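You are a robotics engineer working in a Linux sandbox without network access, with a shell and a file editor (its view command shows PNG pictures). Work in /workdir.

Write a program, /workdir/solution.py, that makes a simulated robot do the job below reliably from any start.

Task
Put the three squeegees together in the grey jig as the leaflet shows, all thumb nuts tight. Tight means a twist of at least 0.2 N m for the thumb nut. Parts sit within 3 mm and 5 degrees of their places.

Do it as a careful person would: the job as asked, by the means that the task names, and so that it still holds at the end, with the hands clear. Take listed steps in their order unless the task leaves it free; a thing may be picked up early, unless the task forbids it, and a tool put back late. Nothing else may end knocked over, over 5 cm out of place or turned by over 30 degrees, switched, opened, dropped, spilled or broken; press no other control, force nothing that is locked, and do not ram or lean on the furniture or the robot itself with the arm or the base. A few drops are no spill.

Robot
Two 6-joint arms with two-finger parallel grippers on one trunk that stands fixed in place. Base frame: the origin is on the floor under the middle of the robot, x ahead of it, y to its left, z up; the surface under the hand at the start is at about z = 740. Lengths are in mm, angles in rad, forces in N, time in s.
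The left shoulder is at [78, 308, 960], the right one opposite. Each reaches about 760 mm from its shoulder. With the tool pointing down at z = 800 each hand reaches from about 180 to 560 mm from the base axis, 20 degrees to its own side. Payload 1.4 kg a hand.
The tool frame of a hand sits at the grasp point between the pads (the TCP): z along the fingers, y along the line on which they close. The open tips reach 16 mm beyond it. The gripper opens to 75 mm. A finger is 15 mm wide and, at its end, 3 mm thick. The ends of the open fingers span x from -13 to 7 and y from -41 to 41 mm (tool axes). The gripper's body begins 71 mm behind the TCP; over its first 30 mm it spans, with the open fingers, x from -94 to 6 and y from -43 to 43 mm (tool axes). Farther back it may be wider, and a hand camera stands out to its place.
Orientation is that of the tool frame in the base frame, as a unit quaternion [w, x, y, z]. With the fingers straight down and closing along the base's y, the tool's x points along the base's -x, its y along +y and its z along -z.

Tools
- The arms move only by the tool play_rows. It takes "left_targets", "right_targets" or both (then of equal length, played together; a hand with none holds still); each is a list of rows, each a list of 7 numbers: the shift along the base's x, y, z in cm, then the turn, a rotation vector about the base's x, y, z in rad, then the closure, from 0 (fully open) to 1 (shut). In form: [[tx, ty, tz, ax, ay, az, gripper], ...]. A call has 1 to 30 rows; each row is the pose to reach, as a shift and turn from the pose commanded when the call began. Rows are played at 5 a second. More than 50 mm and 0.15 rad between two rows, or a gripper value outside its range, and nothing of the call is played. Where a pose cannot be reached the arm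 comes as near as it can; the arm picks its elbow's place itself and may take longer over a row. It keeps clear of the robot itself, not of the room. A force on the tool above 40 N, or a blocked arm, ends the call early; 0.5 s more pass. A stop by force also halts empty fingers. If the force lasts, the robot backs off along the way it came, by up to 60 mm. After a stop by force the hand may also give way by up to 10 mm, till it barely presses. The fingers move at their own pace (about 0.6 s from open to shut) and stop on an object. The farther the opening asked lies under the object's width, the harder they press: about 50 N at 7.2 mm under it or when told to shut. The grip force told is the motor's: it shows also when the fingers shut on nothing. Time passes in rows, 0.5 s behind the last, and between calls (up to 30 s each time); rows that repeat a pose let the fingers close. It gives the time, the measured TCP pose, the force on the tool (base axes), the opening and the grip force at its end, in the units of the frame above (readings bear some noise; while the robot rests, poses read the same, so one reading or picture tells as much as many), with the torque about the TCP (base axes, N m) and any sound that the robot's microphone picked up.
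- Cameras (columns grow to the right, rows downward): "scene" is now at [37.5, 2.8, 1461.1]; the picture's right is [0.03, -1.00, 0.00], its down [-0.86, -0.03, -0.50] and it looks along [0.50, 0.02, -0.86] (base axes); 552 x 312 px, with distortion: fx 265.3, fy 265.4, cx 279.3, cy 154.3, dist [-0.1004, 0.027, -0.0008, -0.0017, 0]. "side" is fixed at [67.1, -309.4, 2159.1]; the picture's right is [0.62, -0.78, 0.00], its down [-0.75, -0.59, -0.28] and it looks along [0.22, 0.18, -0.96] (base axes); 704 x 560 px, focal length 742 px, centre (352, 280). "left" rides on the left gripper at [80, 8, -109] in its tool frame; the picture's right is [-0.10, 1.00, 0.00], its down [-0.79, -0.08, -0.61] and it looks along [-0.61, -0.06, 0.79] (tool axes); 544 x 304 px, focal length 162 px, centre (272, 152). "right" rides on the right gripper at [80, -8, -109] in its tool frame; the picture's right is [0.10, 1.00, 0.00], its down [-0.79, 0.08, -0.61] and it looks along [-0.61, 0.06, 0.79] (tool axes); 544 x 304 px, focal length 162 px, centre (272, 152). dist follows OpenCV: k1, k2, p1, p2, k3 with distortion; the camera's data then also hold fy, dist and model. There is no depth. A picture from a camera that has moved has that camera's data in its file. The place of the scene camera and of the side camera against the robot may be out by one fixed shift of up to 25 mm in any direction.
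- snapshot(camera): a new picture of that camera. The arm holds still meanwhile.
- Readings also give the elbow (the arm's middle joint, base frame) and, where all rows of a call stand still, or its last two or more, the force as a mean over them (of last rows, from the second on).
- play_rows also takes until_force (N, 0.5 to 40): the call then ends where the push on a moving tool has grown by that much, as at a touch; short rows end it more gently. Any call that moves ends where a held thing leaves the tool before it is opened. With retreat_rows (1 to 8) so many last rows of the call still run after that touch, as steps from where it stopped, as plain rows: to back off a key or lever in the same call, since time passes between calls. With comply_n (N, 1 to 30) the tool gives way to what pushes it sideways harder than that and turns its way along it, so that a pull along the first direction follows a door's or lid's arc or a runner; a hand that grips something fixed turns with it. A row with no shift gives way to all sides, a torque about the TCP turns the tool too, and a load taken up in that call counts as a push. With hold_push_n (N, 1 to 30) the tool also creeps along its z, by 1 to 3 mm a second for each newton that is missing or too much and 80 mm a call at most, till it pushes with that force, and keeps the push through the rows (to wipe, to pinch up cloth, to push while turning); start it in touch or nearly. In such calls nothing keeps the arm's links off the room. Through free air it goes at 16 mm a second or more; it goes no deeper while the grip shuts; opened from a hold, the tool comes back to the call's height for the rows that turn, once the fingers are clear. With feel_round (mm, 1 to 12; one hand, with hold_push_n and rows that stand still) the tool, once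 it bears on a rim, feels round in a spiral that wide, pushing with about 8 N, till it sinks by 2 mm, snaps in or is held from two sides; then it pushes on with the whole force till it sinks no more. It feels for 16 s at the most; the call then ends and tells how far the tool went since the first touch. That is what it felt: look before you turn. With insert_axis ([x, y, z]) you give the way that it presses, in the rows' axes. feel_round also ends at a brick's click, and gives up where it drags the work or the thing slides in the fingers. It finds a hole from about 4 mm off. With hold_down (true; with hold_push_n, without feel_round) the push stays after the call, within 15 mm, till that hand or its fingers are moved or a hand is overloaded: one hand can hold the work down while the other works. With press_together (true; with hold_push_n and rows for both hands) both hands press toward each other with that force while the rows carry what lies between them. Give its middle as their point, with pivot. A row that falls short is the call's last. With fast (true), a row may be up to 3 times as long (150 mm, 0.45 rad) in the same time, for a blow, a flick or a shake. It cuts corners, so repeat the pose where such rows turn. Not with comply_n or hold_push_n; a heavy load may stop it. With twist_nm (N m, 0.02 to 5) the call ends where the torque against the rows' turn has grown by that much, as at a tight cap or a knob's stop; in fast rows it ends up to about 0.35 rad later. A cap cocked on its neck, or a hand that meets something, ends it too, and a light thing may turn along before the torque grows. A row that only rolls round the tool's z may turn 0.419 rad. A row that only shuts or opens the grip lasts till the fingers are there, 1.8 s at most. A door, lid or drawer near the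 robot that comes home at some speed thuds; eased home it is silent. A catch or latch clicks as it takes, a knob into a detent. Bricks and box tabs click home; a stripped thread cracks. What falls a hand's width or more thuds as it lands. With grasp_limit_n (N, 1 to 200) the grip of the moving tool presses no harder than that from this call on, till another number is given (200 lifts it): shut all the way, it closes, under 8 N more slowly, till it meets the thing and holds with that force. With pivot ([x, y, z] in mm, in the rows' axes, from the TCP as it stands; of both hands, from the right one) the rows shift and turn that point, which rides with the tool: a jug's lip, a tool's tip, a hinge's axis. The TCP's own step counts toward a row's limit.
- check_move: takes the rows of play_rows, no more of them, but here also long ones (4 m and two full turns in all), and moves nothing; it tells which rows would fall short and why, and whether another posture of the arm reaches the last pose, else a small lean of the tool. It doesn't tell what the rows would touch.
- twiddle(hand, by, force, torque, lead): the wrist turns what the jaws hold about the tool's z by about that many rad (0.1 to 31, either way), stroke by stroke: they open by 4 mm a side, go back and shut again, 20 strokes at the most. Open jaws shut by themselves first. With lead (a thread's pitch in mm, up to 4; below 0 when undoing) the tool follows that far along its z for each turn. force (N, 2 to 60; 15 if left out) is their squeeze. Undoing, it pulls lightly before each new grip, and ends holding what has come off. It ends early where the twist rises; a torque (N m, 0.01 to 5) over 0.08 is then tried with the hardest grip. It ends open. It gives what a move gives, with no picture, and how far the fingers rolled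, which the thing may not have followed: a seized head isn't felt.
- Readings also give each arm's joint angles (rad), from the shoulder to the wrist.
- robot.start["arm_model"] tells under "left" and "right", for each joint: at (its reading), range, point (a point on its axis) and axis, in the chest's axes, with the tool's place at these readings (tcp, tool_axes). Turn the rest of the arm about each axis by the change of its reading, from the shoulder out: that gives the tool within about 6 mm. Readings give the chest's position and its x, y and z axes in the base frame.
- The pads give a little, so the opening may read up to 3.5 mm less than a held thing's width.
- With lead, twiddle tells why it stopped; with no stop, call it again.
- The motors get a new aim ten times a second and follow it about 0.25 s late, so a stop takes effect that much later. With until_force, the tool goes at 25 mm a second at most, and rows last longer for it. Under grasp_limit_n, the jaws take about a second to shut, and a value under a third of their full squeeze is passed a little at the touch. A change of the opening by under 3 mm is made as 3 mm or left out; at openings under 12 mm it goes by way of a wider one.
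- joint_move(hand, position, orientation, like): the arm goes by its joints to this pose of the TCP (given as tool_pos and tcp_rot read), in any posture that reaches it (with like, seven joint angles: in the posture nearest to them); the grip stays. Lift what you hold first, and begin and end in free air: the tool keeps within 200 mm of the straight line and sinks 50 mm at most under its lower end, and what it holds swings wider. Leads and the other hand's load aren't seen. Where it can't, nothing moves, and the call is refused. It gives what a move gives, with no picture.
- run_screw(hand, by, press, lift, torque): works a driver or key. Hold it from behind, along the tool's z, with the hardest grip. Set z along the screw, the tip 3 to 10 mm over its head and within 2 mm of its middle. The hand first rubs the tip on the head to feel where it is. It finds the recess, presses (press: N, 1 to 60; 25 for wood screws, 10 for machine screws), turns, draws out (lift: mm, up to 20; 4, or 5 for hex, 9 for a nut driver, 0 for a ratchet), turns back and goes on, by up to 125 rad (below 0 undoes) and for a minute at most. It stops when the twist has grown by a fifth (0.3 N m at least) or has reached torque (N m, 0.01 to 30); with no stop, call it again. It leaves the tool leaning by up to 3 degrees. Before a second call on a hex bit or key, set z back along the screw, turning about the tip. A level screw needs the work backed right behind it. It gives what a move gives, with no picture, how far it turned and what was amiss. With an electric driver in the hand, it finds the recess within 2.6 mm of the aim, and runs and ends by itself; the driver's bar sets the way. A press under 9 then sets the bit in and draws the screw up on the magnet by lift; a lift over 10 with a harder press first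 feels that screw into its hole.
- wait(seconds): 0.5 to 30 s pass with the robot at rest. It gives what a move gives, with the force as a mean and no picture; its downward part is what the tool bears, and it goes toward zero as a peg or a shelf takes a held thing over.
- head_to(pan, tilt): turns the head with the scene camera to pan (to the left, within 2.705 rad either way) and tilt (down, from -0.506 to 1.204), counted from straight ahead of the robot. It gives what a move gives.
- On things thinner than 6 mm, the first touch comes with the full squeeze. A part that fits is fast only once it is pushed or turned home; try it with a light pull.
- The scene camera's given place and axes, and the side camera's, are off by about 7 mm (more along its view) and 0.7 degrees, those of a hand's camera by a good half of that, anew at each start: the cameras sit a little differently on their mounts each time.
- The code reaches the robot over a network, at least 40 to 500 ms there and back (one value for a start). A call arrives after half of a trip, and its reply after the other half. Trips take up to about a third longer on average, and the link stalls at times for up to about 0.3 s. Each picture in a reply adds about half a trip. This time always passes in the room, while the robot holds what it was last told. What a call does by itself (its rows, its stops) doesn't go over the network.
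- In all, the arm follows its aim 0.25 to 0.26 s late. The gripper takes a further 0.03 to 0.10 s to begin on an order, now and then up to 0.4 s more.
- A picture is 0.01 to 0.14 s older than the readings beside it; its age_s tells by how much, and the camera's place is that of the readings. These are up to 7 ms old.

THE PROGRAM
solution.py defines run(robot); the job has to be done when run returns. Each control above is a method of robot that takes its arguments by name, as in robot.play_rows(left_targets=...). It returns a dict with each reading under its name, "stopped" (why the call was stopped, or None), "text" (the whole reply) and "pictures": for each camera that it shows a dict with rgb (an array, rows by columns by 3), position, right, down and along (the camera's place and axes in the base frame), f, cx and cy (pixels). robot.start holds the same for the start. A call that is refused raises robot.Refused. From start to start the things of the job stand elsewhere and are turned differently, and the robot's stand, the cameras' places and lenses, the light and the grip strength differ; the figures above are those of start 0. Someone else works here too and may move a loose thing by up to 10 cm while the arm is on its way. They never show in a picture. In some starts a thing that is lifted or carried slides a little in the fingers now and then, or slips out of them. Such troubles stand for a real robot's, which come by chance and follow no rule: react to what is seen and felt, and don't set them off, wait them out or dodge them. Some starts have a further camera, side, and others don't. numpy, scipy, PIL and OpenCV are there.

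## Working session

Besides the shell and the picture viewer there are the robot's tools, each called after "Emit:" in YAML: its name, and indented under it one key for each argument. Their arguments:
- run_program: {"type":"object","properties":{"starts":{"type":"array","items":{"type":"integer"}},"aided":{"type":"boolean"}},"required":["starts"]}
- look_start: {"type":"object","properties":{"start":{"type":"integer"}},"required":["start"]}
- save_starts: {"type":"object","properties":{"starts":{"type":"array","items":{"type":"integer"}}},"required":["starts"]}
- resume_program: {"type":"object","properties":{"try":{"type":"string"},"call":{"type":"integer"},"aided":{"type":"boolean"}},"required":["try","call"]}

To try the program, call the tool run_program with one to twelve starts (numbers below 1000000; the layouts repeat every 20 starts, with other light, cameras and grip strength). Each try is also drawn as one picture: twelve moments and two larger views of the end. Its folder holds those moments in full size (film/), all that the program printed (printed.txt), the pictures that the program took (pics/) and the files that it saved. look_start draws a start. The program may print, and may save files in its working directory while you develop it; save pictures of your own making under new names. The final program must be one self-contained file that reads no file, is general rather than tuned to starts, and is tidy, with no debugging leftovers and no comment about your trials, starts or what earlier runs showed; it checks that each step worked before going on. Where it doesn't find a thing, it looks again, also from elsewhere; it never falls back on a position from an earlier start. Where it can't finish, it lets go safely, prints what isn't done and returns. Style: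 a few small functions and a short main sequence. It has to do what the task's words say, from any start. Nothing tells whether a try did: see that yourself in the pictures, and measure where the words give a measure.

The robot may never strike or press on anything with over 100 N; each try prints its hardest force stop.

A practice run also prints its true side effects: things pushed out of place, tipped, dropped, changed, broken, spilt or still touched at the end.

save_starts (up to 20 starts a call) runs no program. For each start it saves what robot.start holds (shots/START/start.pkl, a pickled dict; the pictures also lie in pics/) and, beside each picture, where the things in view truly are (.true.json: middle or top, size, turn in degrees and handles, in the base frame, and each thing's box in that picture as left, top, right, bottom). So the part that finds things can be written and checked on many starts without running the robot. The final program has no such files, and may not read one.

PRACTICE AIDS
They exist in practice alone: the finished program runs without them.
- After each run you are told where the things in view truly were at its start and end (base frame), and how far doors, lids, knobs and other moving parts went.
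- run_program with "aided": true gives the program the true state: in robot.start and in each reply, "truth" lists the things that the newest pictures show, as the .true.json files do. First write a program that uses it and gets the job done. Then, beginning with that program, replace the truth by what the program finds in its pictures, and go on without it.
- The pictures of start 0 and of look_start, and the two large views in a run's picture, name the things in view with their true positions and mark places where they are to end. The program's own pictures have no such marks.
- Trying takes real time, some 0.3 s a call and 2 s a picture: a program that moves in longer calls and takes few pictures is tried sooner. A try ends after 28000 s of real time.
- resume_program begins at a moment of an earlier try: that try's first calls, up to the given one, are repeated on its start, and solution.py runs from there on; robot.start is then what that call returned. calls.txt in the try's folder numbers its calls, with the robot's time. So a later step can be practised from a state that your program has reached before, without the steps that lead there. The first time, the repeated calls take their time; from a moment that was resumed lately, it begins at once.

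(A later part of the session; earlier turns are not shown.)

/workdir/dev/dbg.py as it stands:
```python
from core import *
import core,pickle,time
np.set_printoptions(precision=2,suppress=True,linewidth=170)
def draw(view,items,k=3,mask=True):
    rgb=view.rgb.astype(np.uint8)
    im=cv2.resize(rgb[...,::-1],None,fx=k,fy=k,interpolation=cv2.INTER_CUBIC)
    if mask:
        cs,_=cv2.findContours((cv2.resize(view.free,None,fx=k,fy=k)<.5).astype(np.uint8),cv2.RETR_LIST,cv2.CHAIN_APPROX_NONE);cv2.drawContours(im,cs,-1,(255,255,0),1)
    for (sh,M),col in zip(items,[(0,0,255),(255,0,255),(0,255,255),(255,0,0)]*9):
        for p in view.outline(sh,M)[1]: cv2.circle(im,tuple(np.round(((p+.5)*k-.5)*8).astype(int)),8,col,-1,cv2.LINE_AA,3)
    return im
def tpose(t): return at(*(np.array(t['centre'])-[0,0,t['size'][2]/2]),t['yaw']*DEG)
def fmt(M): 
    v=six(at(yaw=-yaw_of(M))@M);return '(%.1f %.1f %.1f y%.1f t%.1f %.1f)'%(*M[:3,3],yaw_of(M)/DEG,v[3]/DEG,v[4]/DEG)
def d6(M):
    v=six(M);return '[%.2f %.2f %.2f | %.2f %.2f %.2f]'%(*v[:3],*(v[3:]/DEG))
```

```bash
cd /workdir && ls && wc -l src/* && cat build.sh && cat src/a_core.py
```

```text
__pycache__
build.sh
dev
lib0.py
pics
runs
shots
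solution.py
src
start0
tmp
vis0.py
  437 src/a_core.py
  115 src/b_cal.py
  117 src/c_parts.py
  141 src/d_bench.py
   27 src/dbg.py
  327 src/e_steps.py
    2 src/load.py
   21 src/x_collect.py
   46 src/x_dev.py
   24 src/x_look.py
   17 src/x_res.py
 1274 total
#!/bin/bash
# build.sh            -> the final file
# build.sh 'settings' -> the development file
cd /workdir
if [ $# -gt 0 ]; then (cat src/[a-e]_*.py src/dbg.py; echo 'RESUME=None;SKIP=();STOP=99;TRIES=4;EXTRA=0'; echo "$1"; cat src/x_dev.py) > solution.py
else cat src/[a-f]_*.py | grep -v '#D$' > solution.py; fi
python3 -m py_compile solution.py
"""Puts three squeegees together in the jig: handles, rubbers, clamp bars, thumb nuts. Lengths in mm, angles in rad."""
from copy import copy
from dataclasses import dataclass

import cv2
import numpy as np
from numpy.linalg import inv, norm
from scipy.optimize import least_squares
from scipy.spatial.transform import Rotation

DEG = np.pi / 180
UP = np.array([0, 0, 1.])
TABLE, MAT, RAILS = 740, 749, 757           # heights in the room
TIP = 16                                    # the fingertips reach so far beyond the TCP


class Trouble(Exception):
    """A step did not work."""


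# ---------------------------------------------------------------- rigid poses

def rigid(shift=(0, 0, 0), turn=(0, 0, 0)):
    shift, turn = (np.array(part, float) for part in np.broadcast_arrays(shift, turn))
    pose = np.zeros(shift.shape[:-1] + (4, 4))
    pose[..., :3, :3] = Rotation.from_rotvec(turn.reshape(-1, 3)).as_matrix().reshape(pose[..., :3, :3].shape)
    pose[..., :3, 3], pose[..., 3, 3] = shift, 1
    return pose


def at(x=0, y=0, z=0, yaw=0):
    return rigid(np.stack(np.broadcast_arrays(x, y, z), -1), np.multiply.outer(yaw, UP))


def raised(pose, height):
    return at(z=height) @ pose


def from_six(numbers):
    return rigid(numbers[..., :3], numbers[..., 3:])


def six(pose):
    """A pose as its shift and its rotation vector."""
    turn = Rotation.from_matrix(pose[..., :3, :3].reshape(-1, 3, 3)).as_rotvec()
    return np.concatenate([pose[..., :3, 3], turn.reshape(pose.shape[:-2] + (3,))], -1)


def apply(pose, points):
    shift = pose[:3, 3] if pose.ndim == 2 else pose[..., None, :3, 3]
    return np.asarray(points) @ np.swapaxes(pose[..., :3, :3], -1, -2) + shift


def heading(vector):
    return np.arctan2(vector[..., 1], vector[..., 0])


def yaw_of(pose):
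    return heading(pose[..., 0])


def tilt_of(pose):
    return np.arccos(np.clip(pose[..., 2, 2], -1, 1))


def unit(vector):
    return vector / (norm(vector, axis=-1, keepdims=True) + 1e-9)


def grid(*axes):
    return np.stack(np.meshgrid(*axes, indexing='ij'), -1).reshape(-1, len(axes))


DOWN = rigid(turn=(0, np.pi, 0))
NUDGES = np.vstack([np.zeros(6), np.eye(6) * 1e-4])


# ---------------------------------------------------------------- shapes

class Shape:
    """Points on a thing's edges, and its convex solids. An edge point is a place, a direction and the normals of
    the two faces that meet there; faint ones only show where they are part of the outline."""

    def __init__(self):
        self.edges, self.faint, self.solids = np.zeros((0, 4, 3)), np.zeros(0, bool), []

    def mark(self, rows, faint=False):
        self.edges = np.concatenate([self.edges, np.reshape(rows, (-1, 4, 3))])
        self.faint = np.concatenate([self.faint, np.broadcast_to(faint, len(rows))])
        return self

    def line(self, a, b, face1, face2, gap=2.5, faint=False):
        a, b = np.array(a, float), np.array(b, float)
        places = np.linspace(a, b, min(int(norm(b - a) / gap), 24) + 2)[1:-1]
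        return self.mark([[place, unit(b - a), face1, face2] for place in places], faint)

    def prism(self, profile, x0, x1, gap=2.5, faint=False):
        """A counter-clockwise (y, z) profile drawn out along x."""
        profile = np.array(profile, float)
        ahead = np.roll(profile, -1, 0)
        normals = unit(np.cross(np.c_[np.zeros(len(profile)), ahead - profile], [1, 0, 0]))
        for k, (a, b) in enumerate(zip(profile, ahead)):
            self.line([x0, *a], [x1, *a], normals[k - 1], normals[k], gap, faint)
            self.line([x0, *a], [x0, *b], normals[k], [-1, 0, 0], gap, faint)
            self.line([x1, *a], [x1, *b], normals[k], [1, 0, 0], gap, faint)
        sides = np.c_[normals, -(normals[:, 1:] * profile).sum(1)]
        self.solids.append(np.r_[sides, [[-1, 0, 0, x0], [1, 0, 0, -x1]]])
        return self

    def slab(self, half_x, half_y, height, gap=2.5):
        return self.prism([(-half_y, 0), (half_y, 0), (half_y, height), (-half_y, height)], -half_x, half_x, gap)

    def hole(self, centre, radius):
        return self.mark([[centre + radius * out, np.cross(UP, out), UP, -out] for out in spokes(16)])

    def lathe(self, profile, count):
        """A convex (radius, z) profile, from below, turned about z."""
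        profile = np.array([(0, profile[0][1]), *profile, (0, profile[-1][1])], float)
        slopes, planes = unit(np.diff(profile, axis=0)), []
        for out in spokes(count):
            side, axes = np.cross(UP, out), np.array([out, UP])
            corners, faces = profile @ axes, slopes[:, ::-1] * [1, -1] @ axes
            planes += [[*face, -face @ corner] for face, corner in zip(faces, corners)]
            self.mark([[corner, side, *pair] for corner, *pair in zip(corners[1:], faces, faces[1:])], True)
            for a, b, face in zip(corners[1:], corners[2:-1], faces[1:]):
                self.line(a, b, face - side * np.pi / count, face + side * np.pi / count, 1.8, True)
        self.solids.append(np.array(planes))
        return self

    def add(self, other, pose=np.eye(4)):
        self.solids = self.solids + [planes @ inv(pose) for planes in other.solids]
        moved = other.edges @ pose[:3, :3].T
        moved[:, 0] += pose[:3, 3]
        return self.mark(moved, other.faint)

    def points(self, pose):
        return apply(pose, self.edges[:, 0])

    def hides(self, eye, points):
        hidden = np.zeros(len(points), bool)
        for planes in self.solids:
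            start, slope = planes @ [*eye, 1] + .15, (points - eye) @ planes[:, :3].T + 1e-9
            cut = -start / slope
            hidden |= np.where(slope < 0, cut, 0).max(1) < np.where(slope > 0, cut, 1).min(1)
        return hidden


def spokes(count):
    return at(yaw=np.arange(count) * 2 * np.pi / count)[:, :3, 0]


# In the frames of the jig and its parts, x runs along the squeegees, y to their backs and z up from the underside.
LENGTHS, SLOT_Y, STUD_X, STUD_Y, STUD_TOP = (100, 150, 200), (-90, 5, 100), (30, 50, 70), -15, 34
PLATE, SLOT_HALF = 16, 28.5


def jig_shape():
    jig = Shape().slab(129.2, 149.35, PLATE, 5)
    top = jig.edges[:, 0, 2] == PLATE
    jig.edges, jig.faint = jig.edges[top], jig.faint[top]
    wall = Shape().prism([(0, 0), (8, 0), (8, 8), (2, 8), (0, 6.3)], -28, 0, 2.6, True)
    for length, y in zip(LENGTHS, SLOT_Y):
        for quarter in range(4):
            along, across = (length / 2 + .5, SLOT_HALF)[::1 - 2 * (quarter % 2)]
            for end in (along + 8, 20 - along):
                jig.add(wall, at(0, y, PLATE, quarter * np.pi / 2) @ at(end, across))
    return jig


def handle_shape(size):
    half, ridge = LENGTHS[size] / 2, [(28, 0), (28, 15), (23, 20), (-2, 20)]
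    handle = Shape().prism([(-28, 0), *ridge, (-2, 8), (-28, 8)], -half, half)
    handle.solids = Shape().slab(half, 28, 8).prism([(-2, 0), *ridge], -half, half).solids
    stud = Shape().lathe([(3, 8), (3, STUD_TOP - .6), (2.4, STUD_TOP)], 16)
    return handle.add(stud, at(-STUD_X[size], STUD_Y)).add(stud, at(STUD_X[size], STUD_Y))


def strip_shape(size, width, thickness, hole_y):
    strip = Shape().slab(LENGTHS[size] / 2, width / 2, thickness)
    for x in (-STUD_X[size], STUD_X[size]):
        strip.hole(np.array([x, hole_y, thickness]), 3.3)
    return strip


def nut_shape():
    """A little smaller than it is, as its colour shows it."""
    return Shape().lathe([(7.4, .5), (7.4, 6.5)], 24).lathe([(12, 6.5), (12, 14.7), (11, 15.7)], 40).hole(UP * 16, 2.3)


FINGER_BACK = [(5.74, 3, 14), (5.95, 4.52, 5), (5.24, 7.2, -8), (6.55, 11.18, -22), (6.13, 17.69, -36)]
FINGER_PAD = [(-5.24, 0, 15), (-18.3, 0, 0), (-30.96, 0, -20)]


def finger_shape(opening):
    fingers = Shape()
    for side in (-1, 1):
        for chain in (FINGER_BACK, FINGER_PAD, [(5, 0, 16.8), (5, 3, 16.8)], [(4.5, 0, 15.35), (-5.5, 0, 15.35)]):
            points = (np.array(chain) + [0, opening / 2, 0]) * [1, side, 1]
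                fingers.line(a, b, [1, 0, -1], [-1, 0, 1], 2)
    return fingers


# ---------------------------------------------------------------- pictures

def sample(image, spots):
    if not spots.size:
        return np.zeros(spots.shape[:-1] + image.shape[2:])
    return cv2.remap(image, spots.astype(np.float32), None, cv2.INTER_LINEAR)


class View:
    """A picture with its camera's pose in the room, and the colour in which that camera shows the jig's grey."""

    def __init__(self, picture, pose=None, grey=None):
        self.data, self.rgb, self.grey = picture, picture['rgb'].astype(np.float32), grey
        self.light = cv2.GaussianBlur((self.rgb / 255) ** 2.2, (0, 0), .6)
        self.free = np.ones(self.rgb.shape[:2], np.float32)
        axes = np.transpose([picture['right'], picture['down'], picture['along']])
        self.pose = rigid(picture['position'], Rotation.from_matrix(axes).as_rotvec()) if pose is None else pose

    def pixels(self, points):
        """Where points of the room lie in the picture."""
        data, local = self.data, (points - self.pose[:3, 3]) @ self.pose[:3, :3]
        x, y = (local[..., k] / np.maximum(local[..., 2], 1) for k in (0, 1))
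        if 'dist' in data:
            k1, k2, p1, p2, k3 = data['dist']
            r = np.minimum(x * x + y * y, 3)
            gain = 1 + k1 * r + k2 * r ** 2 + k3 * r ** 3
            x, y = x * gain + 2 * p1 * x * y + p2 * (r + 2 * x * x), y * gain + p1 * (r + 2 * y * y) + 2 * p2 * x * y
        return np.stack([data['f'] * x + data['cx'] - .5, data.get('fy', data['f']) * y + data['cy'] - .5], -1)

    def cover(self, points):
        """Leave out the part of the picture that these points span."""
        hull = cv2.convexHull(np.round(self.pixels(points)).astype(np.int32))
        cv2.fillConvexPoly(self.free, hull, 0)
        cv2.polylines(self.free, [hull], True, 0, 5)

    def outline(self, shape, pose):
        """The shape's edge points that show at this pose, with their pixels and their normals in the picture."""
        points, along, face1, face2 = shape.edges.transpose(1, 0, 2)
        eye, spots = apply(inv(pose), self.pose[:3, 3]), self.pixels(apply(pose, points))
        front1, front2 = (((eye - points) * face).sum(1) > 0 for face in (face1, face2))
        clear = sample(self.free, spots[None])[0] > .99
        shown = np.flatnonzero(np.where(shape.faint, front1 ^ front2, front1 | front2) & clear)
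        shown = shown[~shape.hides(eye, points[shown])]
        tangent = unit(self.pixels(apply(pose, points[shown] + .1 * along[shown])) - spots[shown])
        return points[shown], spots[shown], tangent[:, ::-1] * [1, -1]

    def edges_near(self, spots, normals, reach):
        """The strongest edge within reach of each spot, along its normal: its pixel and a weight."""
        steps = np.arange(-reach - 1, reach + 1.01, .5)
        line = spots[:, None] + normals[:, None] * steps[:, None]
        colour = sum(sample(self.light, line + k * normals[:, None, ::-1] * [1, -1]) for k in (-1, 0, 1)) / 3
        slope = norm(colour[:, 2:] - colour[:, :-2], axis=2)
        contrast = 116 * slope[:, 1:-1] / (colour[:, 2:-2].mean(2) + .01) ** .55
        before, here, after, steps = slope[:, :-2], slope[:, 1:-1], slope[:, 2:], steps[2:-2]
        score = np.where((here >= before) & (here > after), contrast, 0) * np.exp(-.5 * (steps / reach) ** 2)
        best = np.arange(len(spots)), score.argmax(1)
        fine = np.clip((before - after)[best] / np.minimum((before - 2 * here + after)[best], -1e-6) / 4, -.5, .5)
        weight = np.clip((contrast[best] - 4) / 20, 0, 1) * (score[best] > 0)
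        return spots + normals * (steps[best[1]] + fine)[:, None], weight


@dataclass
class Fit:
    pose: np.ndarray
    information: np.ndarray
    points: np.ndarray                      # the shape's edge points that show, and whether the picture has an edge there
    met: np.ndarray

    @property
    def share(self):
        return self.met.sum() / max(len(self.met), 1)


def fit(view, shape, guess, spread, reach):
    """Lay the shape on the picture's edges, from a guess that may be off by the spread and by reach pixels."""
    change, prior = np.zeros(6), np.diag(np.array(spread, float) ** -2)
    for reach in np.geomspace(reach, 1.5, 6):
        points, spots, normals = view.outline(shape, guess @ from_six(change))
        if len(points) < 12:
            return Fit(guess, prior, points, np.zeros(len(points), bool))
        edges, weight = view.edges_near(spots, normals, reach)
        for _ in range(3):
            miss = ((view.pixels(apply(guess @ from_six(change + NUDGES), points)) - edges) * normals).sum(-1)
            slope, trust = (miss[1:] - miss[0]) * 1e4, 4 * weight / (1 + (4 * miss[0] / reach) ** 2)
            information = (slope * trust) @ slope.T + prior
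            change -= np.linalg.solve(information, (slope * trust) @ miss[0] + prior @ change)
    return Fit(guess @ from_six(change), information, points, (abs(miss[0]) < .7) & (weight > .2))


def best_fit(view, shape, guesses, spread, reach):
    return max((fit(view, shape, guess, spread, reach) for guess in guesses), key=lambda found: found.share)


def likeliest(view, shape, poses, count):
    """Of many similar poses, a few distinct ones at which the shape lies best on the picture's edges."""
    points, _, normals = view.outline(shape, poses[len(poses) // 2])
    some = slice(None, None, len(points) // 120 + 1)
    soft, spots = cv2.GaussianBlur(np.log(view.rgb + 12), (0, 0), 1.3), view.pixels(apply(poses, points[some]))
    slopes = [sample(cv2.Sobel(soft, -1, 1 - k, k) * view.free[..., None], spots) for k in (0, 1)]
    scores = np.minimum(abs(slopes[0] * normals[some, :1] + slopes[1] * normals[some, 1:]).max(2), .7).sum(1)
    for _ in range(count):
        best = scores.argmax()
        yield poses[best]
        scores[norm(spots - spots[best], axis=2).sum(1) < 4 * spots.shape[1]] = 0


# ---------------------------------------------------------------- arms

# An arm's errors: of its base (6), its joints (6) and its camera (6), and the shift that stretching adds (3).
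ERROR_SPREAD = np.r_[25, 25, 6, .015, .015, .01, .015, .015, .02, [.06] * 3, 2.3, 2.3, 4.7, [.006] * 3, 10, 10, 3]


def stretch(angles):
    """0 while the elbow is well bent, growing to about 1 as it straightens and the readings stray."""
    return np.maximum(0, .96 - angles[..., 2]) / .4


class Arm:
    """One arm. Its poses are true ones: the readings are corrected by the errors that its camera has shown."""

    def __init__(self, robot, side):
        self.robot, self.side, self.reply, self.closure = robot, side, robot.start, 0.
        model, chest = robot.start['arm_model'][side], np.array(robot.start['chest position'])
        self.used = [k for k, (low, high) in enumerate(model['range']) if low < high]
        self.zero, self.range, points, axes = (
            np.array(model[key])[self.used] for key in ('at', 'range', 'point', 'axis'))
        self.points, self.axes = points + chest, unit(axes)
        self.range[2, 0] = .4                                   # keep the elbow bent
        self.rest = rigid(model['tcp'] + chest, Rotation.from_matrix(np.transpose(model['tool_axes'])).as_rotvec())
        self.mount = inv(self.rest) @ View(robot.start['pictures'][side]).pose
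        self.errors, self.grey, self.aim = np.zeros(len(ERROR_SPREAD)), None, self.angles()

    @property
    def base(self):
        return self.points[0, :2] + self.errors[:2]

    def read(self, name):
        return np.array(self.reply[f'{self.side}_{name}'], float)

    def chain(self, angles):
        """The tool's pose as the motors reckon it."""
        turns = rigid(turn=self.axes * (angles - self.zero)[..., None])
        turns[..., :3, 3] = self.points - (turns[..., :3, :3] @ self.points[..., None])[..., 0]
        pose = self.rest
        for k in range(5, -1, -1):
            pose = turns[..., k, :, :] @ pose
        return pose

    def angles(self):
        """The joint angles, refined by the finer reading of the tool's place."""
        angles = self.read('joint angles')[self.used]
        places = self.chain(angles + NUDGES)[:, :3, 3]
        return angles + np.linalg.pinv((places[1:] - places[0]).T * 1e4) @ (self.read('tool_pos') - places[0])

    def tool(self, angles=None, errors=None):
        angles, errors = self.angles() if angles is None else angles, self.errors if errors is None else errors
        shoulder = rigid(self.points[1])
        pose = shoulder @ from_six(errors[:6]) @ inv(shoulder) @ self.chain(angles + errors[6:12])
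        pose[..., :3, 3] += stretch(angles)[..., None] * errors[18:]
        return pose

    def lens(self, errors=None):
        """The camera's pose in the tool's frame."""
        return self.mount @ from_six((self.errors if errors is None else errors)[12:18])

    def solve(self, goals):
        """Joint angles that bring the tool to the goals, and whether each is reached."""
        outward = heading((goals @ [-44, 0, -240, 1])[..., :2] - self.base)
        roll = (yaw_of(goals) - outward) % (2 * np.pi) - np.pi
        sense = self.axes[0, 2]
        angles = np.stack(np.broadcast_arrays(sense * outward, .6, 1.4, 1., 1.57, -sense * roll), -1)
        for _ in range(12):
            miss = six(inv(goals)[..., None, :, :] @ self.tool(angles[..., None, :] + NUDGES)) * np.repeat([1, 200], 3)
            slope, miss = (miss[..., 1:, :] - miss[..., :1, :]) * 1e4, miss[..., 0, :]
            change = np.linalg.solve(slope @ np.swapaxes(slope, -1, -2) + np.eye(6), slope @ miss[..., None])[..., 0]
            change /= np.maximum(1, abs(change).max(-1, keepdims=True) / .5)
            angles = np.clip(angles - change, self.range[:, 0] + .03, self.range[:, 1] - .03)
        return angles, norm(miss, axis=-1) < .05

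    def reaches(self, goals):
        return self.solve(goals)[1]

    def within_reach(self, goal):
        """The goal, drawn towards the arm's base as far as it takes."""
        goals = rigid(np.outer(np.arange(0, 240, 8), [*unit(self.base - goal[:2, 3]), 0])) @ goal
        return goals[self.reaches(goals).argmax()]

    def go(self, *goals, opening=None, pace=35, rest=0, follow=.2, **limits):
        """Move through the goals, evenly in the joints, by up to pace mm a row. Tells whether it was stopped."""
        if opening is not None:
            self.closure = float(np.clip(1 - opening / 75, 0, 1))
        path = [self.aim]
        for angles, reached in zip(*self.solve(np.array(goals))) if goals else ():
            if not reached:
                raise Trouble(f"a place is out of the {self.side} arm's reach")
            trial = self.chain(np.linspace(path[-1], angles, 9))
            moves = six(inv(trial[:-1]) @ trial[1:]) * 8
            rows = max(norm(moves[:, :3], axis=1).max() / pace, norm(moves[:, 3:], axis=1).max() / .14)
            path += list(np.linspace(path[-1], angles, int(rows) + 2)[1:])
        poses = self.chain(np.array(path + path[-1:] * (rest if goals else max(rest, 1))))
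        for first in range(0, len(poses) - 1, 20):
            start, ahead = poses[first], poses[first + 1:first + 21]
            shifts, turns = ahead[:, :3, 3] - start[:3, 3], six(ahead @ inv(start))[:, 3:]
            rows = np.c_[shifts / 10, turns, np.full(len(ahead), self.closure)]
            self.reply = self.robot.play_rows(**{f'{self.side}_targets': rows.tolist()}, **limits)
            if self.reply['stopped']:
                break
        # The aim is lost at a stop; otherwise the readings only keep it from drifting.
        self.aim = path[-1] + (self.angles() - path[-1]) * (1 if self.reply['stopped'] else follow)
        return bool(self.reply['stopped'])

    def travel(self, goal, height=845, **how):
        """Up, across at a safe height and down to the goal."""
        way = self.tool(np.linspace(self.angles(), self.solve(goal)[0], 5))
        way[:, 2, 3] = np.maximum(way[:, 2, 3], height)
        way = np.array([self.within_reach(pose) for pose in way])
        return self.go(*way[self.reaches(way)], goal, **how)

    def park(self):
        aside = at(260, 1.6 * self.base[1], 960, .7 * np.sign(self.base[1])) @ DOWN
        if norm(self.tool() - aside) > 50:
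            self.travel(aside)

    def look(self):
        """A picture from the hand's camera, with the gripper itself left out."""
        tool, half = self.tool(), self.read('grip_width') / 2
        view = View(self.robot.snapshot(camera=self.side)['pictures'][self.side], tool @ self.lens(), self.grey)
        tip = np.array(FINGER_BACK[:3] + FINGER_PAD + [(6, 0, 17), (6, 3, 17)])
        root = np.array(FINGER_BACK[2:] + FINGER_PAD[2:] + [(6, 0, -8), (6, 27, -54), (6, 24, -71), (-60, 0, -71)])
        for side in (-1, 1):
            for points in (tip, root):
                view.cover(apply(tool, (points + [0, half, 0]) * [1, side, 1]))
        view.cover(apply(tool, grid((6, -94), (-48, 48), (-60, -100))))
        return view
```

```bash
cd /workdir && cat src/b_cal.py src/c_parts.py
```

```text
# ---------------------------------------------------------------- finding things

CELL = 2                                    # mm in a map of the table
JIG = jig_shape()
LOOSE = (30, 30, 30, .2, .2, .2)            # spreads of a pose: in any way, or for a thing that lies flat
FLAT = (20, 20, 3, .01, .01, .3)


def table_map(view, image, middle, span):
    """The image as from above, on a level through the middle: the places and their values."""
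    xs, ys = (np.arange(-half, half + 1, CELL) for half in span)
    places = grid(xs, ys, [0]).reshape(len(xs), len(ys), 3) + middle
    return places, sample(image, view.pixels(places))


def match(places, values, pattern, yaws, count=1):
    """The poses at which a map's values suit a pattern best, each with its score. The pattern lists weights, each
    with the (x, y, half x, half y) boxes over whose mean it counts."""
    size = int(max(np.hypot(abs(x) + dx, abs(y) + dy) for _, boxes in pattern for x, y, dx, dy in boxes) / CELL) + 1
    steps = np.arange(-size, size + 1) * CELL
    points, stencil = grid(steps, steps)[:, None], np.zeros((len(steps), len(steps)))
    for weight, boxes in pattern:
        boxes = np.array(boxes)
        inside = np.clip((boxes[:, 2:] - abs(points - boxes[:, :2])) / CELL + .5, 0, 1).prod(2).max(1)
        stencil += weight * inside.reshape(stencil.shape) / inside.sum()
    turns = (cv2.getRotationMatrix2D((size, size), yaw / DEG, 1) for yaw in yaws)
    scores = np.array([cv2.filter2D(values, -1, cv2.warpAffine(stencil, turn, stencil.shape)) for turn in turns])
    turn, score = scores.argmax(0), scores.max(0)
    for _ in range(count):
        cell = np.unravel_index(score.argmax(), score.shape)
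        yield at(*places[cell], yaws[turn[cell]]), score[cell]
        score[norm(places - places[cell], axis=2) < 22] = -np.inf


def spot_jig(view, shape):
    """The jig's rough pose, from the pattern of its dark brackets."""
    places, grey = table_map(view, np.log(view.rgb.mean(2) + 10), (450, 0, TABLE + PLATE + 4), (330, 400))
    dark = np.minimum(cv2.morphologyEx(grey, cv2.MORPH_BLACKHAT, np.ones((11, 11))), .5)
    corners = [(u, v, length / 2, y) for length, y in zip(LENGTHS, SLOT_Y) for u in (-1, 1) for v in (-1, 1)]
    walls = [(u * (half - 5), y + v * 32.5, 14, 4) for u, v, half, y in corners]
    walls += [(u * (half + 4.5), y + v * 22.5, 4, 14) for u, v, half, y in corners]
    pose, _ = next(match(places, dark, [(1, walls), (-1, [(0, 0, 125, 145)])], np.arange(0, 360, 3) * DEG))
    return fit(view, shape, pose @ at(z=-PLATE - 4), (20, 20, .01, .001, .001, .1), 2.5)


def plate_colour(view, jig):
    spots = view.pixels(apply(jig, grid(np.arange(-120, 121, 10), np.arange(-140, 141, 10), [PLATE])))[None]
    return np.median(sample(view.rgb, spots)[sample(view.free, spots) > .99], 0)


# ---------------------------------------------------------------- calibration

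# Places to see the jig from: the arm's turn past it (degrees), reach, height, lean and its turn inwards (degrees).
CALIBRATION = ((0, 300, 950, 0, 0), (-20, 330, 880, 0, 0), (18, 330, 880, 0, 0), (5, 280, 840, 15, 0),
               (20, 400, 850, 15, -90), (15, 480, 850, 10, 0), (8, 420, 830, 0, 0), (0, 510, 840, 25, 0),
               (-12, 400, 830, 20, 90), (-15, 510, 840, 0, 0), (-28, 560, 850, 20, 0), (-40, 460, 880, 0, 0),
               (-32, 400, 870, 15, 90), (-35, 300, 860, 10, 90), (-5, 360, 830, 10, 180))


def leaning(place, yaw, lean, towards):
    """A pose of the tool: fingers down and turned by yaw, with their tips leaning towards a heading."""
    return rigid(place, lean * np.array([np.sin(towards), -np.cos(towards), 0])) @ at(yaw=yaw) @ DOWN


def jig_guesses(view, jig):
    """Poses at which the jig would lie on the picture's edges if the camera were turned some other way."""
    turns = grid(np.linspace(-13, 13, 35), np.linspace(-13, 13, 35), np.linspace(-6, 6, 9)) * DEG
    return likeliest(view, JIG, view.pose @ rigid(turn=turns) @ inv(view.pose) @ jig, 4)


def whitening(found, scatter):
    """What a miss of the found pose is multiplied by to count in standard deviations."""
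    return np.linalg.cholesky(inv(inv(found.information) + np.diag(np.square(scatter)))).T


def calibrate(arm, jig):
    """Learn the arm's errors from views of the jig and of its own fingers. Tells whether all of them agree."""
    inward, sightings, pictures, fingers = -np.sign(arm.base[1]) * DEG, [], [], []
    arm.errors = np.zeros(len(ERROR_SPREAD))

    def misses(errors):
        angles, seen, scale = map(np.array, zip(*sightings))
        of_jig = scale @ six(inv(arm.tool(angles, errors) @ arm.lens(errors) @ seen) @ jig)[..., None]
        of_fingers = [scale @ six(inv(arm.lens(errors) @ seen)) for seen, scale in fingers]
        return np.concatenate([errors / ERROR_SPREAD, of_jig.ravel(), *of_fingers])

    def adjust():
        result = least_squares(misses, arm.errors, x_scale=ERROR_SPREAD, loss='soft_l1', f_scale=2)
        arm.errors = result.x
        return np.sqrt(np.mean(result.fun ** 2))

    for number, (turn, reach, height, lean, towards) in enumerate(CALIBRATION):
        outward = heading(jig[:2, 3] - arm.base) + inward * turn
        place = at(*arm.base, height, outward) @ at(reach)
        roll = np.clip(heading(apply(inv(place), jig[:3, 3])), -1.7, 1.7)
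        arm.go(arm.within_reach(leaning(place[:3, 3], outward + roll, lean * DEG, outward + inward * towards)), opening=75)
        view = arm.look()
        pictures.append(view.rgb)
        found = best_fit(view, JIG, jig_guesses(view, jig) if len(sightings) < 4 else [jig], LOOSE, 8)
        if found.share > .7:
            arm.grey = arm.grey if sightings else plate_colour(view, found.pose)
            scatter = [.8 + 3 * stretch(arm.angles())] * 3 + [.0025] * 3
            sightings.append((arm.angles(), inv(view.pose) @ found.pose, whitening(found, scatter)))
            if adjust() > 4:
                return False
        elif number - len(sightings) > 2:
            return False
    own = View({**view.data, 'rgb': np.mean(pictures, 0)}, arm.mount)
    found = best_fit(own, finger_shape(arm.read('grip_width')), rigid(grid((-3, 3), (-3, 3), (-5, 5))),
                     (3, 3, 4, .004, .004, .004), 6)
    fingers.append((inv(arm.mount) @ found.pose, whitening(found, [.2, .2, .3] + [.003] * 3)))
    log('cal', arm.side, len(sightings), round(adjust(), 2), round(found.share, 2), arm.errors[:3], arm.errors[3:12] / DEG, arm.errors[12:15], arm.errors[18:]) #D
    return adjust() < 2.5


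# ---------------------------------------------------------------- the parts

SIZES = ('short', 'medium', 'long')
LEANS = np.arange(-35, 36, 5) * DEG
ALL_ROUND = np.arange(0, 360, 20) * DEG


def grips(place, depth, yaws=(0, np.pi), leans=LEANS):
    """Poses of the tool with its fingertips so far past a place, leaning about the line on which they close."""
    yaw, lean = grid(yaws, leans).T
    return at(*place, yaw) @ DOWN @ rigid(turn=np.outer(lean, [0, -1, 0])) @ at(2, 0, depth - TIP)


class Part:
    """A part of one of the squeegees. Of each kind, colour and tolerance hold log(red / green), log(blue / green) and
    log(green) against the jig's grey; width lies between the fingers; twins are the yaws at which it looks the same;
    and it is lined up at hover and let go at release above its seat."""

    slack = 4

    def __init__(self, slot, name, shape, size, seat):
        self.slot, self.name, self.shape, self.size = slot, f'{SIZES[slot]} {name}', shape, np.array(size)
        self.seat = at(0, SLOT_Y[slot], PLATE) @ at(*seat)

    def guesses(self, view, rough):
        """Poses near the rough one, either way round, that suit the picture's edges."""
        nearby = at(*grid(np.arange(-24, 25, 3), np.arange(-24, 25, 2), (-8, 0, 8), np.arange(-6, 7, 2) * DEG).T)
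        return [pose for yaw in (0, np.pi) for pose in likeliest(view, self.shape, rough @ at(yaw=yaw) @ nearby, 3)]

    def fit(self, view, guesses, spread, reach):
        return best_fit(view, self.shape, guesses, spread, reach)

    def is_shown(self, found):
        """Whether both ends were met, which tells it from a longer or shorter part."""
        ends = (found.met[side * found.points[:, 0] > self.size[0] / 2 - 25] for side in (-1, 1))
        return found.share > .5 and all(met.sum() > .48 * len(met) for met in ends)


class Handle(Part):
    colour, tolerance, spread = (.25, -.39, -.3), (.08, .09, .7), (20, 20, 8, .06, .08, .3)
    width, grips, twins, hover, release = 30, grips((0, 13, 16.5), 6.5), np.zeros(1), 14, 0

    def __init__(self, slot):
        super().__init__(slot, 'handle', handle_shape(slot), (LENGTHS[slot], 56, 20), (0, 0, 0))


class Rubber(Part):
    tolerance, spread = (.13, .2, .5), (20, 20, 8, .02, .04, .3)
    width, grips, twins, hover, release = 42, grips((0, 0, 3), 4), np.zeros(1), 30, 13.5

    def __init__(self, slot):
        super().__init__(slot, 'rubber', strip_shape(slot, 42, 7, 9), (LENGTHS[slot], 42, 7), (0, STUD_Y - 9, 8))
        self.colour = ((-.42, .4, -.3), (-.6, -.43, 0), (.45, -.85, -.1))[slot]


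class Bar(Part):
    colour, tolerance, spread = (0, 0, .25), (.1, .1, .17), Rubber.spread
    width, grips, twins, hover, release = 22, Rubber.grips, np.array([0, np.pi]), 23, 6.5

    def __init__(self, slot):
        super().__init__(slot, 'bar', strip_shape(slot, 22, 5, 0), (LENGTHS[slot], 22, 5), (0, STUD_Y, 15))


class Nut(Part):
    colour, tolerance, spread = (.24, -.9, -.4), (.13, .2, .75), (8, 8, 8, .2, .2, .01)
    width, grips, twins, hover, release = 26, grips((0, 0, 11), 7, [0]), ALL_ROUND, 18, 3
    slack = 9

    def __init__(self, slot, side):
        name = f"squeegee's {'left' if side < 0 else 'right'} nut"
        super().__init__(slot, name, nut_shape(), (24, 24, 16), (side * STUD_X[slot], STUD_Y, 20))

    def guesses(self, view, rough):
        """Where its colour shows: upright, upside down, toppled or on its rim."""
        rough = next((pose for pose, _ in spot(view, self, rough[:3, 3], (30, 30), 1)), rough)
        yaw, tilt = np.r_[[(0, 0), (0, np.pi)], grid(np.arange(0, 360, 30), (50, 90)) * DEG].T
        return rough @ at(z=10, yaw=yaw) @ rigid(turn=np.outer(tilt, [0, 1, 0])) @ at(z=-10)

    def fit(self, view, guesses, spread, reach):
        """Its glints would pass for edges, so it is found by the outline of its colour."""
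        plain, yellow = copy(view), np.minimum(likeness(view, self.colour, self.tolerance) / .35, 1)
        plain.light = np.dstack([.2 + .3 * cv2.GaussianBlur(yellow, (0, 0), .6)] * 2)
        return super().fit(plain, guesses, spread, reach)


PARTS = [kind(slot) for kind in (Handle, Rubber, Bar) for slot in range(3)]
PARTS += [Nut(slot, side) for slot in range(3) for side in (-1, 1)]


def likeness(view, colour, tolerance):
    """For each pixel, from 0 to 1, how like the colour it is."""
    red, green, blue = cv2.split(np.log((cv2.GaussianBlur(view.rgb, (0, 0), .6) + 8) / (view.grey + 8)))
    miss = (np.dstack([red - green, np.maximum(blue - green, -.9), np.minimum(green, .25)]) - colour) / tolerance
    return np.exp(-.5 * np.square(miss).sum(2)).astype(np.float32)


def spot(view, part, middle, span, count):
    """The likeliest rough poses of the part within span of the middle, each with a score of up to 1."""
    x, y, z = part.size / 2
    places, values = table_map(view, likeness(view, part.colour, part.tolerance) * view.free, middle + UP * z, span)
    values = cv2.morphologyEx(np.minimum(1.4 * values, 1), cv2.MORPH_CLOSE, np.ones((5, 5)))
    pattern = [(.5, [(0, 0, x, y)]), (.5, [(end * (x - 7), 0, 5, y) for end in (-1, 1)]),
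               (-.5, [(end * (x + 8), 0, 6, y) for end in (-1, 1)]),
               (-.5, [(0, side * (y + 7), x, 5) for side in (-1, 1)])]
    matches = match(places, values, pattern, np.arange(0, 180 if x > y else 1, 3) * DEG, count)
    return [(pose @ at(z=-z), score) for pose, score in matches if score > .25]


def free_places(view, part, yaw):
    """Poses on the handles' mat at which the part would have room."""
    mat, nuts = likeness(view, (-.05, -.09, -.38), (.04, .06, .35)), likeness(view, Nut.colour, Nut.tolerance)
    places, values = table_map(view, np.float32(mat > .2) - 8 * (nuts > .3), (390, 330, MAT), (150, 200))
    pattern = [(1, [(0, 0, part.size[0] / 2 + 10, part.size[1] / 2 + 10)])]
    poses, scores = map(np.array, zip(*match(places, values.astype(np.float32), pattern, [yaw], 8)))
    return poses[scores > scores[0] - .04]
```

```bash
cd /workdir && cat src/d_bench.py
```

```text
# ---------------------------------------------------------------- the bench

# Points of the gripper that come near things when it leans: on its fingers, its body and its camera.
GRIPPER = np.r_[grid((6, -42), (-38, 38), [-36]), grid((6, -44, -94), (-43, 0, 43), [-71]),
                grid((60, 115), (-25, 25), [-85])]


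@dataclass
class Plan:
    arm: Arm
    source: np.ndarray                      # the part's pose where it lies
    grip: np.ndarray                        # the tool's pose on the part
    goal: np.ndarray                        # the part's pose where it is to go
    effort: float


class Bench:
    """The robot, the jig and the parts that are in it so far."""

    def __init__(self, robot):
        self.robot, self.arms = robot, [Arm(robot, 'left'), Arm(robot, 'right')]
        self.jig, self.home, self.grey, self.fitted = None, None, None, []

    def work(self, *more):
        """The shape of the jig with the parts in it."""
        shape = Shape().add(JIG)
        for part in {*self.fitted, *more}:
            shape.add(part.shape, part.seat)
        return shape

    def use(self, arm):
        """The arm, with the other one out of its way."""
        self.arms[arm is self.arms[0]].park()
        return arm

    def overview(self, pan=0):
        """A picture from the head, with the arms out of the way."""
        for arm in self.arms:
            arm.park()
        self.robot.head_to(pan=pan, tilt=1)
        return View(self.robot.snapshot(camera='scene')['pictures']['scene'], grey=self.grey)

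    def find_jig(self):
        for pan in (0, .3, -.3):
            view = self.overview(pan)
            found = spot_jig(view, self.work())
            log('jig', fmt(found.pose), round(found.share, 2)) #D
            if found.share > .3:
                self.jig, self.grey = found.pose, plate_colour(view, found.pose) if self.grey is None else self.grey
                return self.jig
        raise Trouble('the jig is not to be seen')

    def nearer_arm(self, pose):
        return min(self.arms, key=lambda arm: norm(pose[:2, 3] - arm.base))

    def view_from_above(self, arm, pose, height):
        """A picture from the hand, with the fingers so high over a thing."""
        offset = pose[:2, 3] - arm.base
        lean = np.clip(norm(offset) / 1000 - .15, 0, .5)
        tool = leaning(pose[:3, 3] + UP * (height + TIP), heading(offset), lean, heading(offset))
        arm.travel(arm.within_reach(tool), opening=75)
        return arm.look()

    def searches(self):
        """Pictures of the table: from the head, then from the hands."""
        for pan in (0, .55, -.55):
            yield self.overview(pan)
        for arm in self.arms:
            for x, y in ((300, .3), (450, .8), (450, 1.4), (280, 1.3)):
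                yield self.view_from_above(arm, at(x, y * arm.base[1], MAT), 170)
            arm.park()

    def hide_fitted(self, view, part):
        """The picture without those parts of this kind that are in the jig already."""
        for other in self.fitted:
            if type(other) is type(part):
                view.cover(other.shape.points(self.jig @ other.seat))
        return view

    def examine(self, part, rough):
        """The part's pose from close by, or None if it isn't there."""
        arm = self.nearer_arm(rough)
        view = self.hide_fitted(self.view_from_above(arm, rough, part.size[2] + 18 + part.size[0] / 5), part)
        found = part.fit(view, part.guesses(view, rough), part.spread, 5)
        found = part.fit(view, [found.pose], part.spread, 3)
        shot('examine', view, part, found, rough) #D
        if part.is_shown(found):
            return found.pose
        arm.park()

    def find(self, part):
        for view in self.searches():
            for rough, score in spot(self.hide_fitted(view, part), part, np.array([450, 0, MAT]), (310, 620), 3):
                log('  spotted', fmt(rough), round(float(score), 2)) #D
                pose = self.examine(part, rough)
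                if pose is not None:
                    return pose
        raise Trouble(f'the {part.name} is not to be found')

    def see_seat(self, view, part, *more):
        """The part's seat as this picture shows it: by the jig, and then by the squeegee, which has play in it."""
        work, stack = self.work(*more), Shape()
        for other in {*self.fitted, *more}:
            if other.slot == part.slot:
                stack.add(other.shape, inv(part.seat) @ other.seat)
        found = fit(view, work, self.jig, (10, 10, 6, .02, .02, .04), 8)
        shot('jig', view, work, found, self.jig) #D
        if found.share < .4:
            raise Trouble('the jig is not where it was')
        self.jig, stack.solids = found.pose, Shape().add(work, inv(part.seat)).solids
        found = fit(view, stack, self.jig @ part.seat, (.6, .6, .2, .001, .001, .006), 2)
        shot('seat', view, stack, found, self.jig @ part.seat) #D
        return found.pose

    def effort(self, arm, tools):
        """How awkward these poses of the tool are: infinite if near the end of its reach or too near other things."""
        points = apply(inv(self.jig) @ tools, GRIPPER)
        over_work = np.zeros(points.shape[:-1], bool)
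        for part in self.fitted:
            over_work |= (abs(points[..., :2] - part.seat[:2, 3]) < part.size[:2] / 2 + 12).all(-1)
        clear = (points[..., 2] > np.where(over_work, PLATE + 42, 28)).all(-1)
        efforts, tools = np.full(clear.shape, np.inf), tools[clear]
        if clear.any():
            beyond = at(*(10 * unit(tools[:, :2, 3] - arm.base)).T, 50) @ tools
            angles, reached = arm.solve(np.array([tools, beyond]))
            awkward = stretch(angles[0]) ** 2 + (tilt_of(tools @ DOWN) / .6) ** 2 + (angles[0, :, 5] / 2.3) ** 4
            efforts[clear] = np.where(reached.all(0), awkward, np.inf)
        return efforts

    def plan(self, sources, options, goals):
        """The easiest way to take a thing from one of its equal poses, with one of the grips, to one of the goals."""
        plans = []
        for arm in self.arms:
            here = self.effort(arm, sources[:, None] @ options)
            usable = np.isfinite(here).any(0)
            there = self.effort(arm, goals[:, None] @ options[usable])
            for grip, start, end in zip(options[usable], here.T[usable], there.T):
                plans.append(Plan(arm, sources[start.argmin()], grip, goals[end.argmin()], start.min() + end.min()))
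        return min((plan for plan in plans if plan.effort < np.inf), key=lambda plan: plan.effort, default=None)
```

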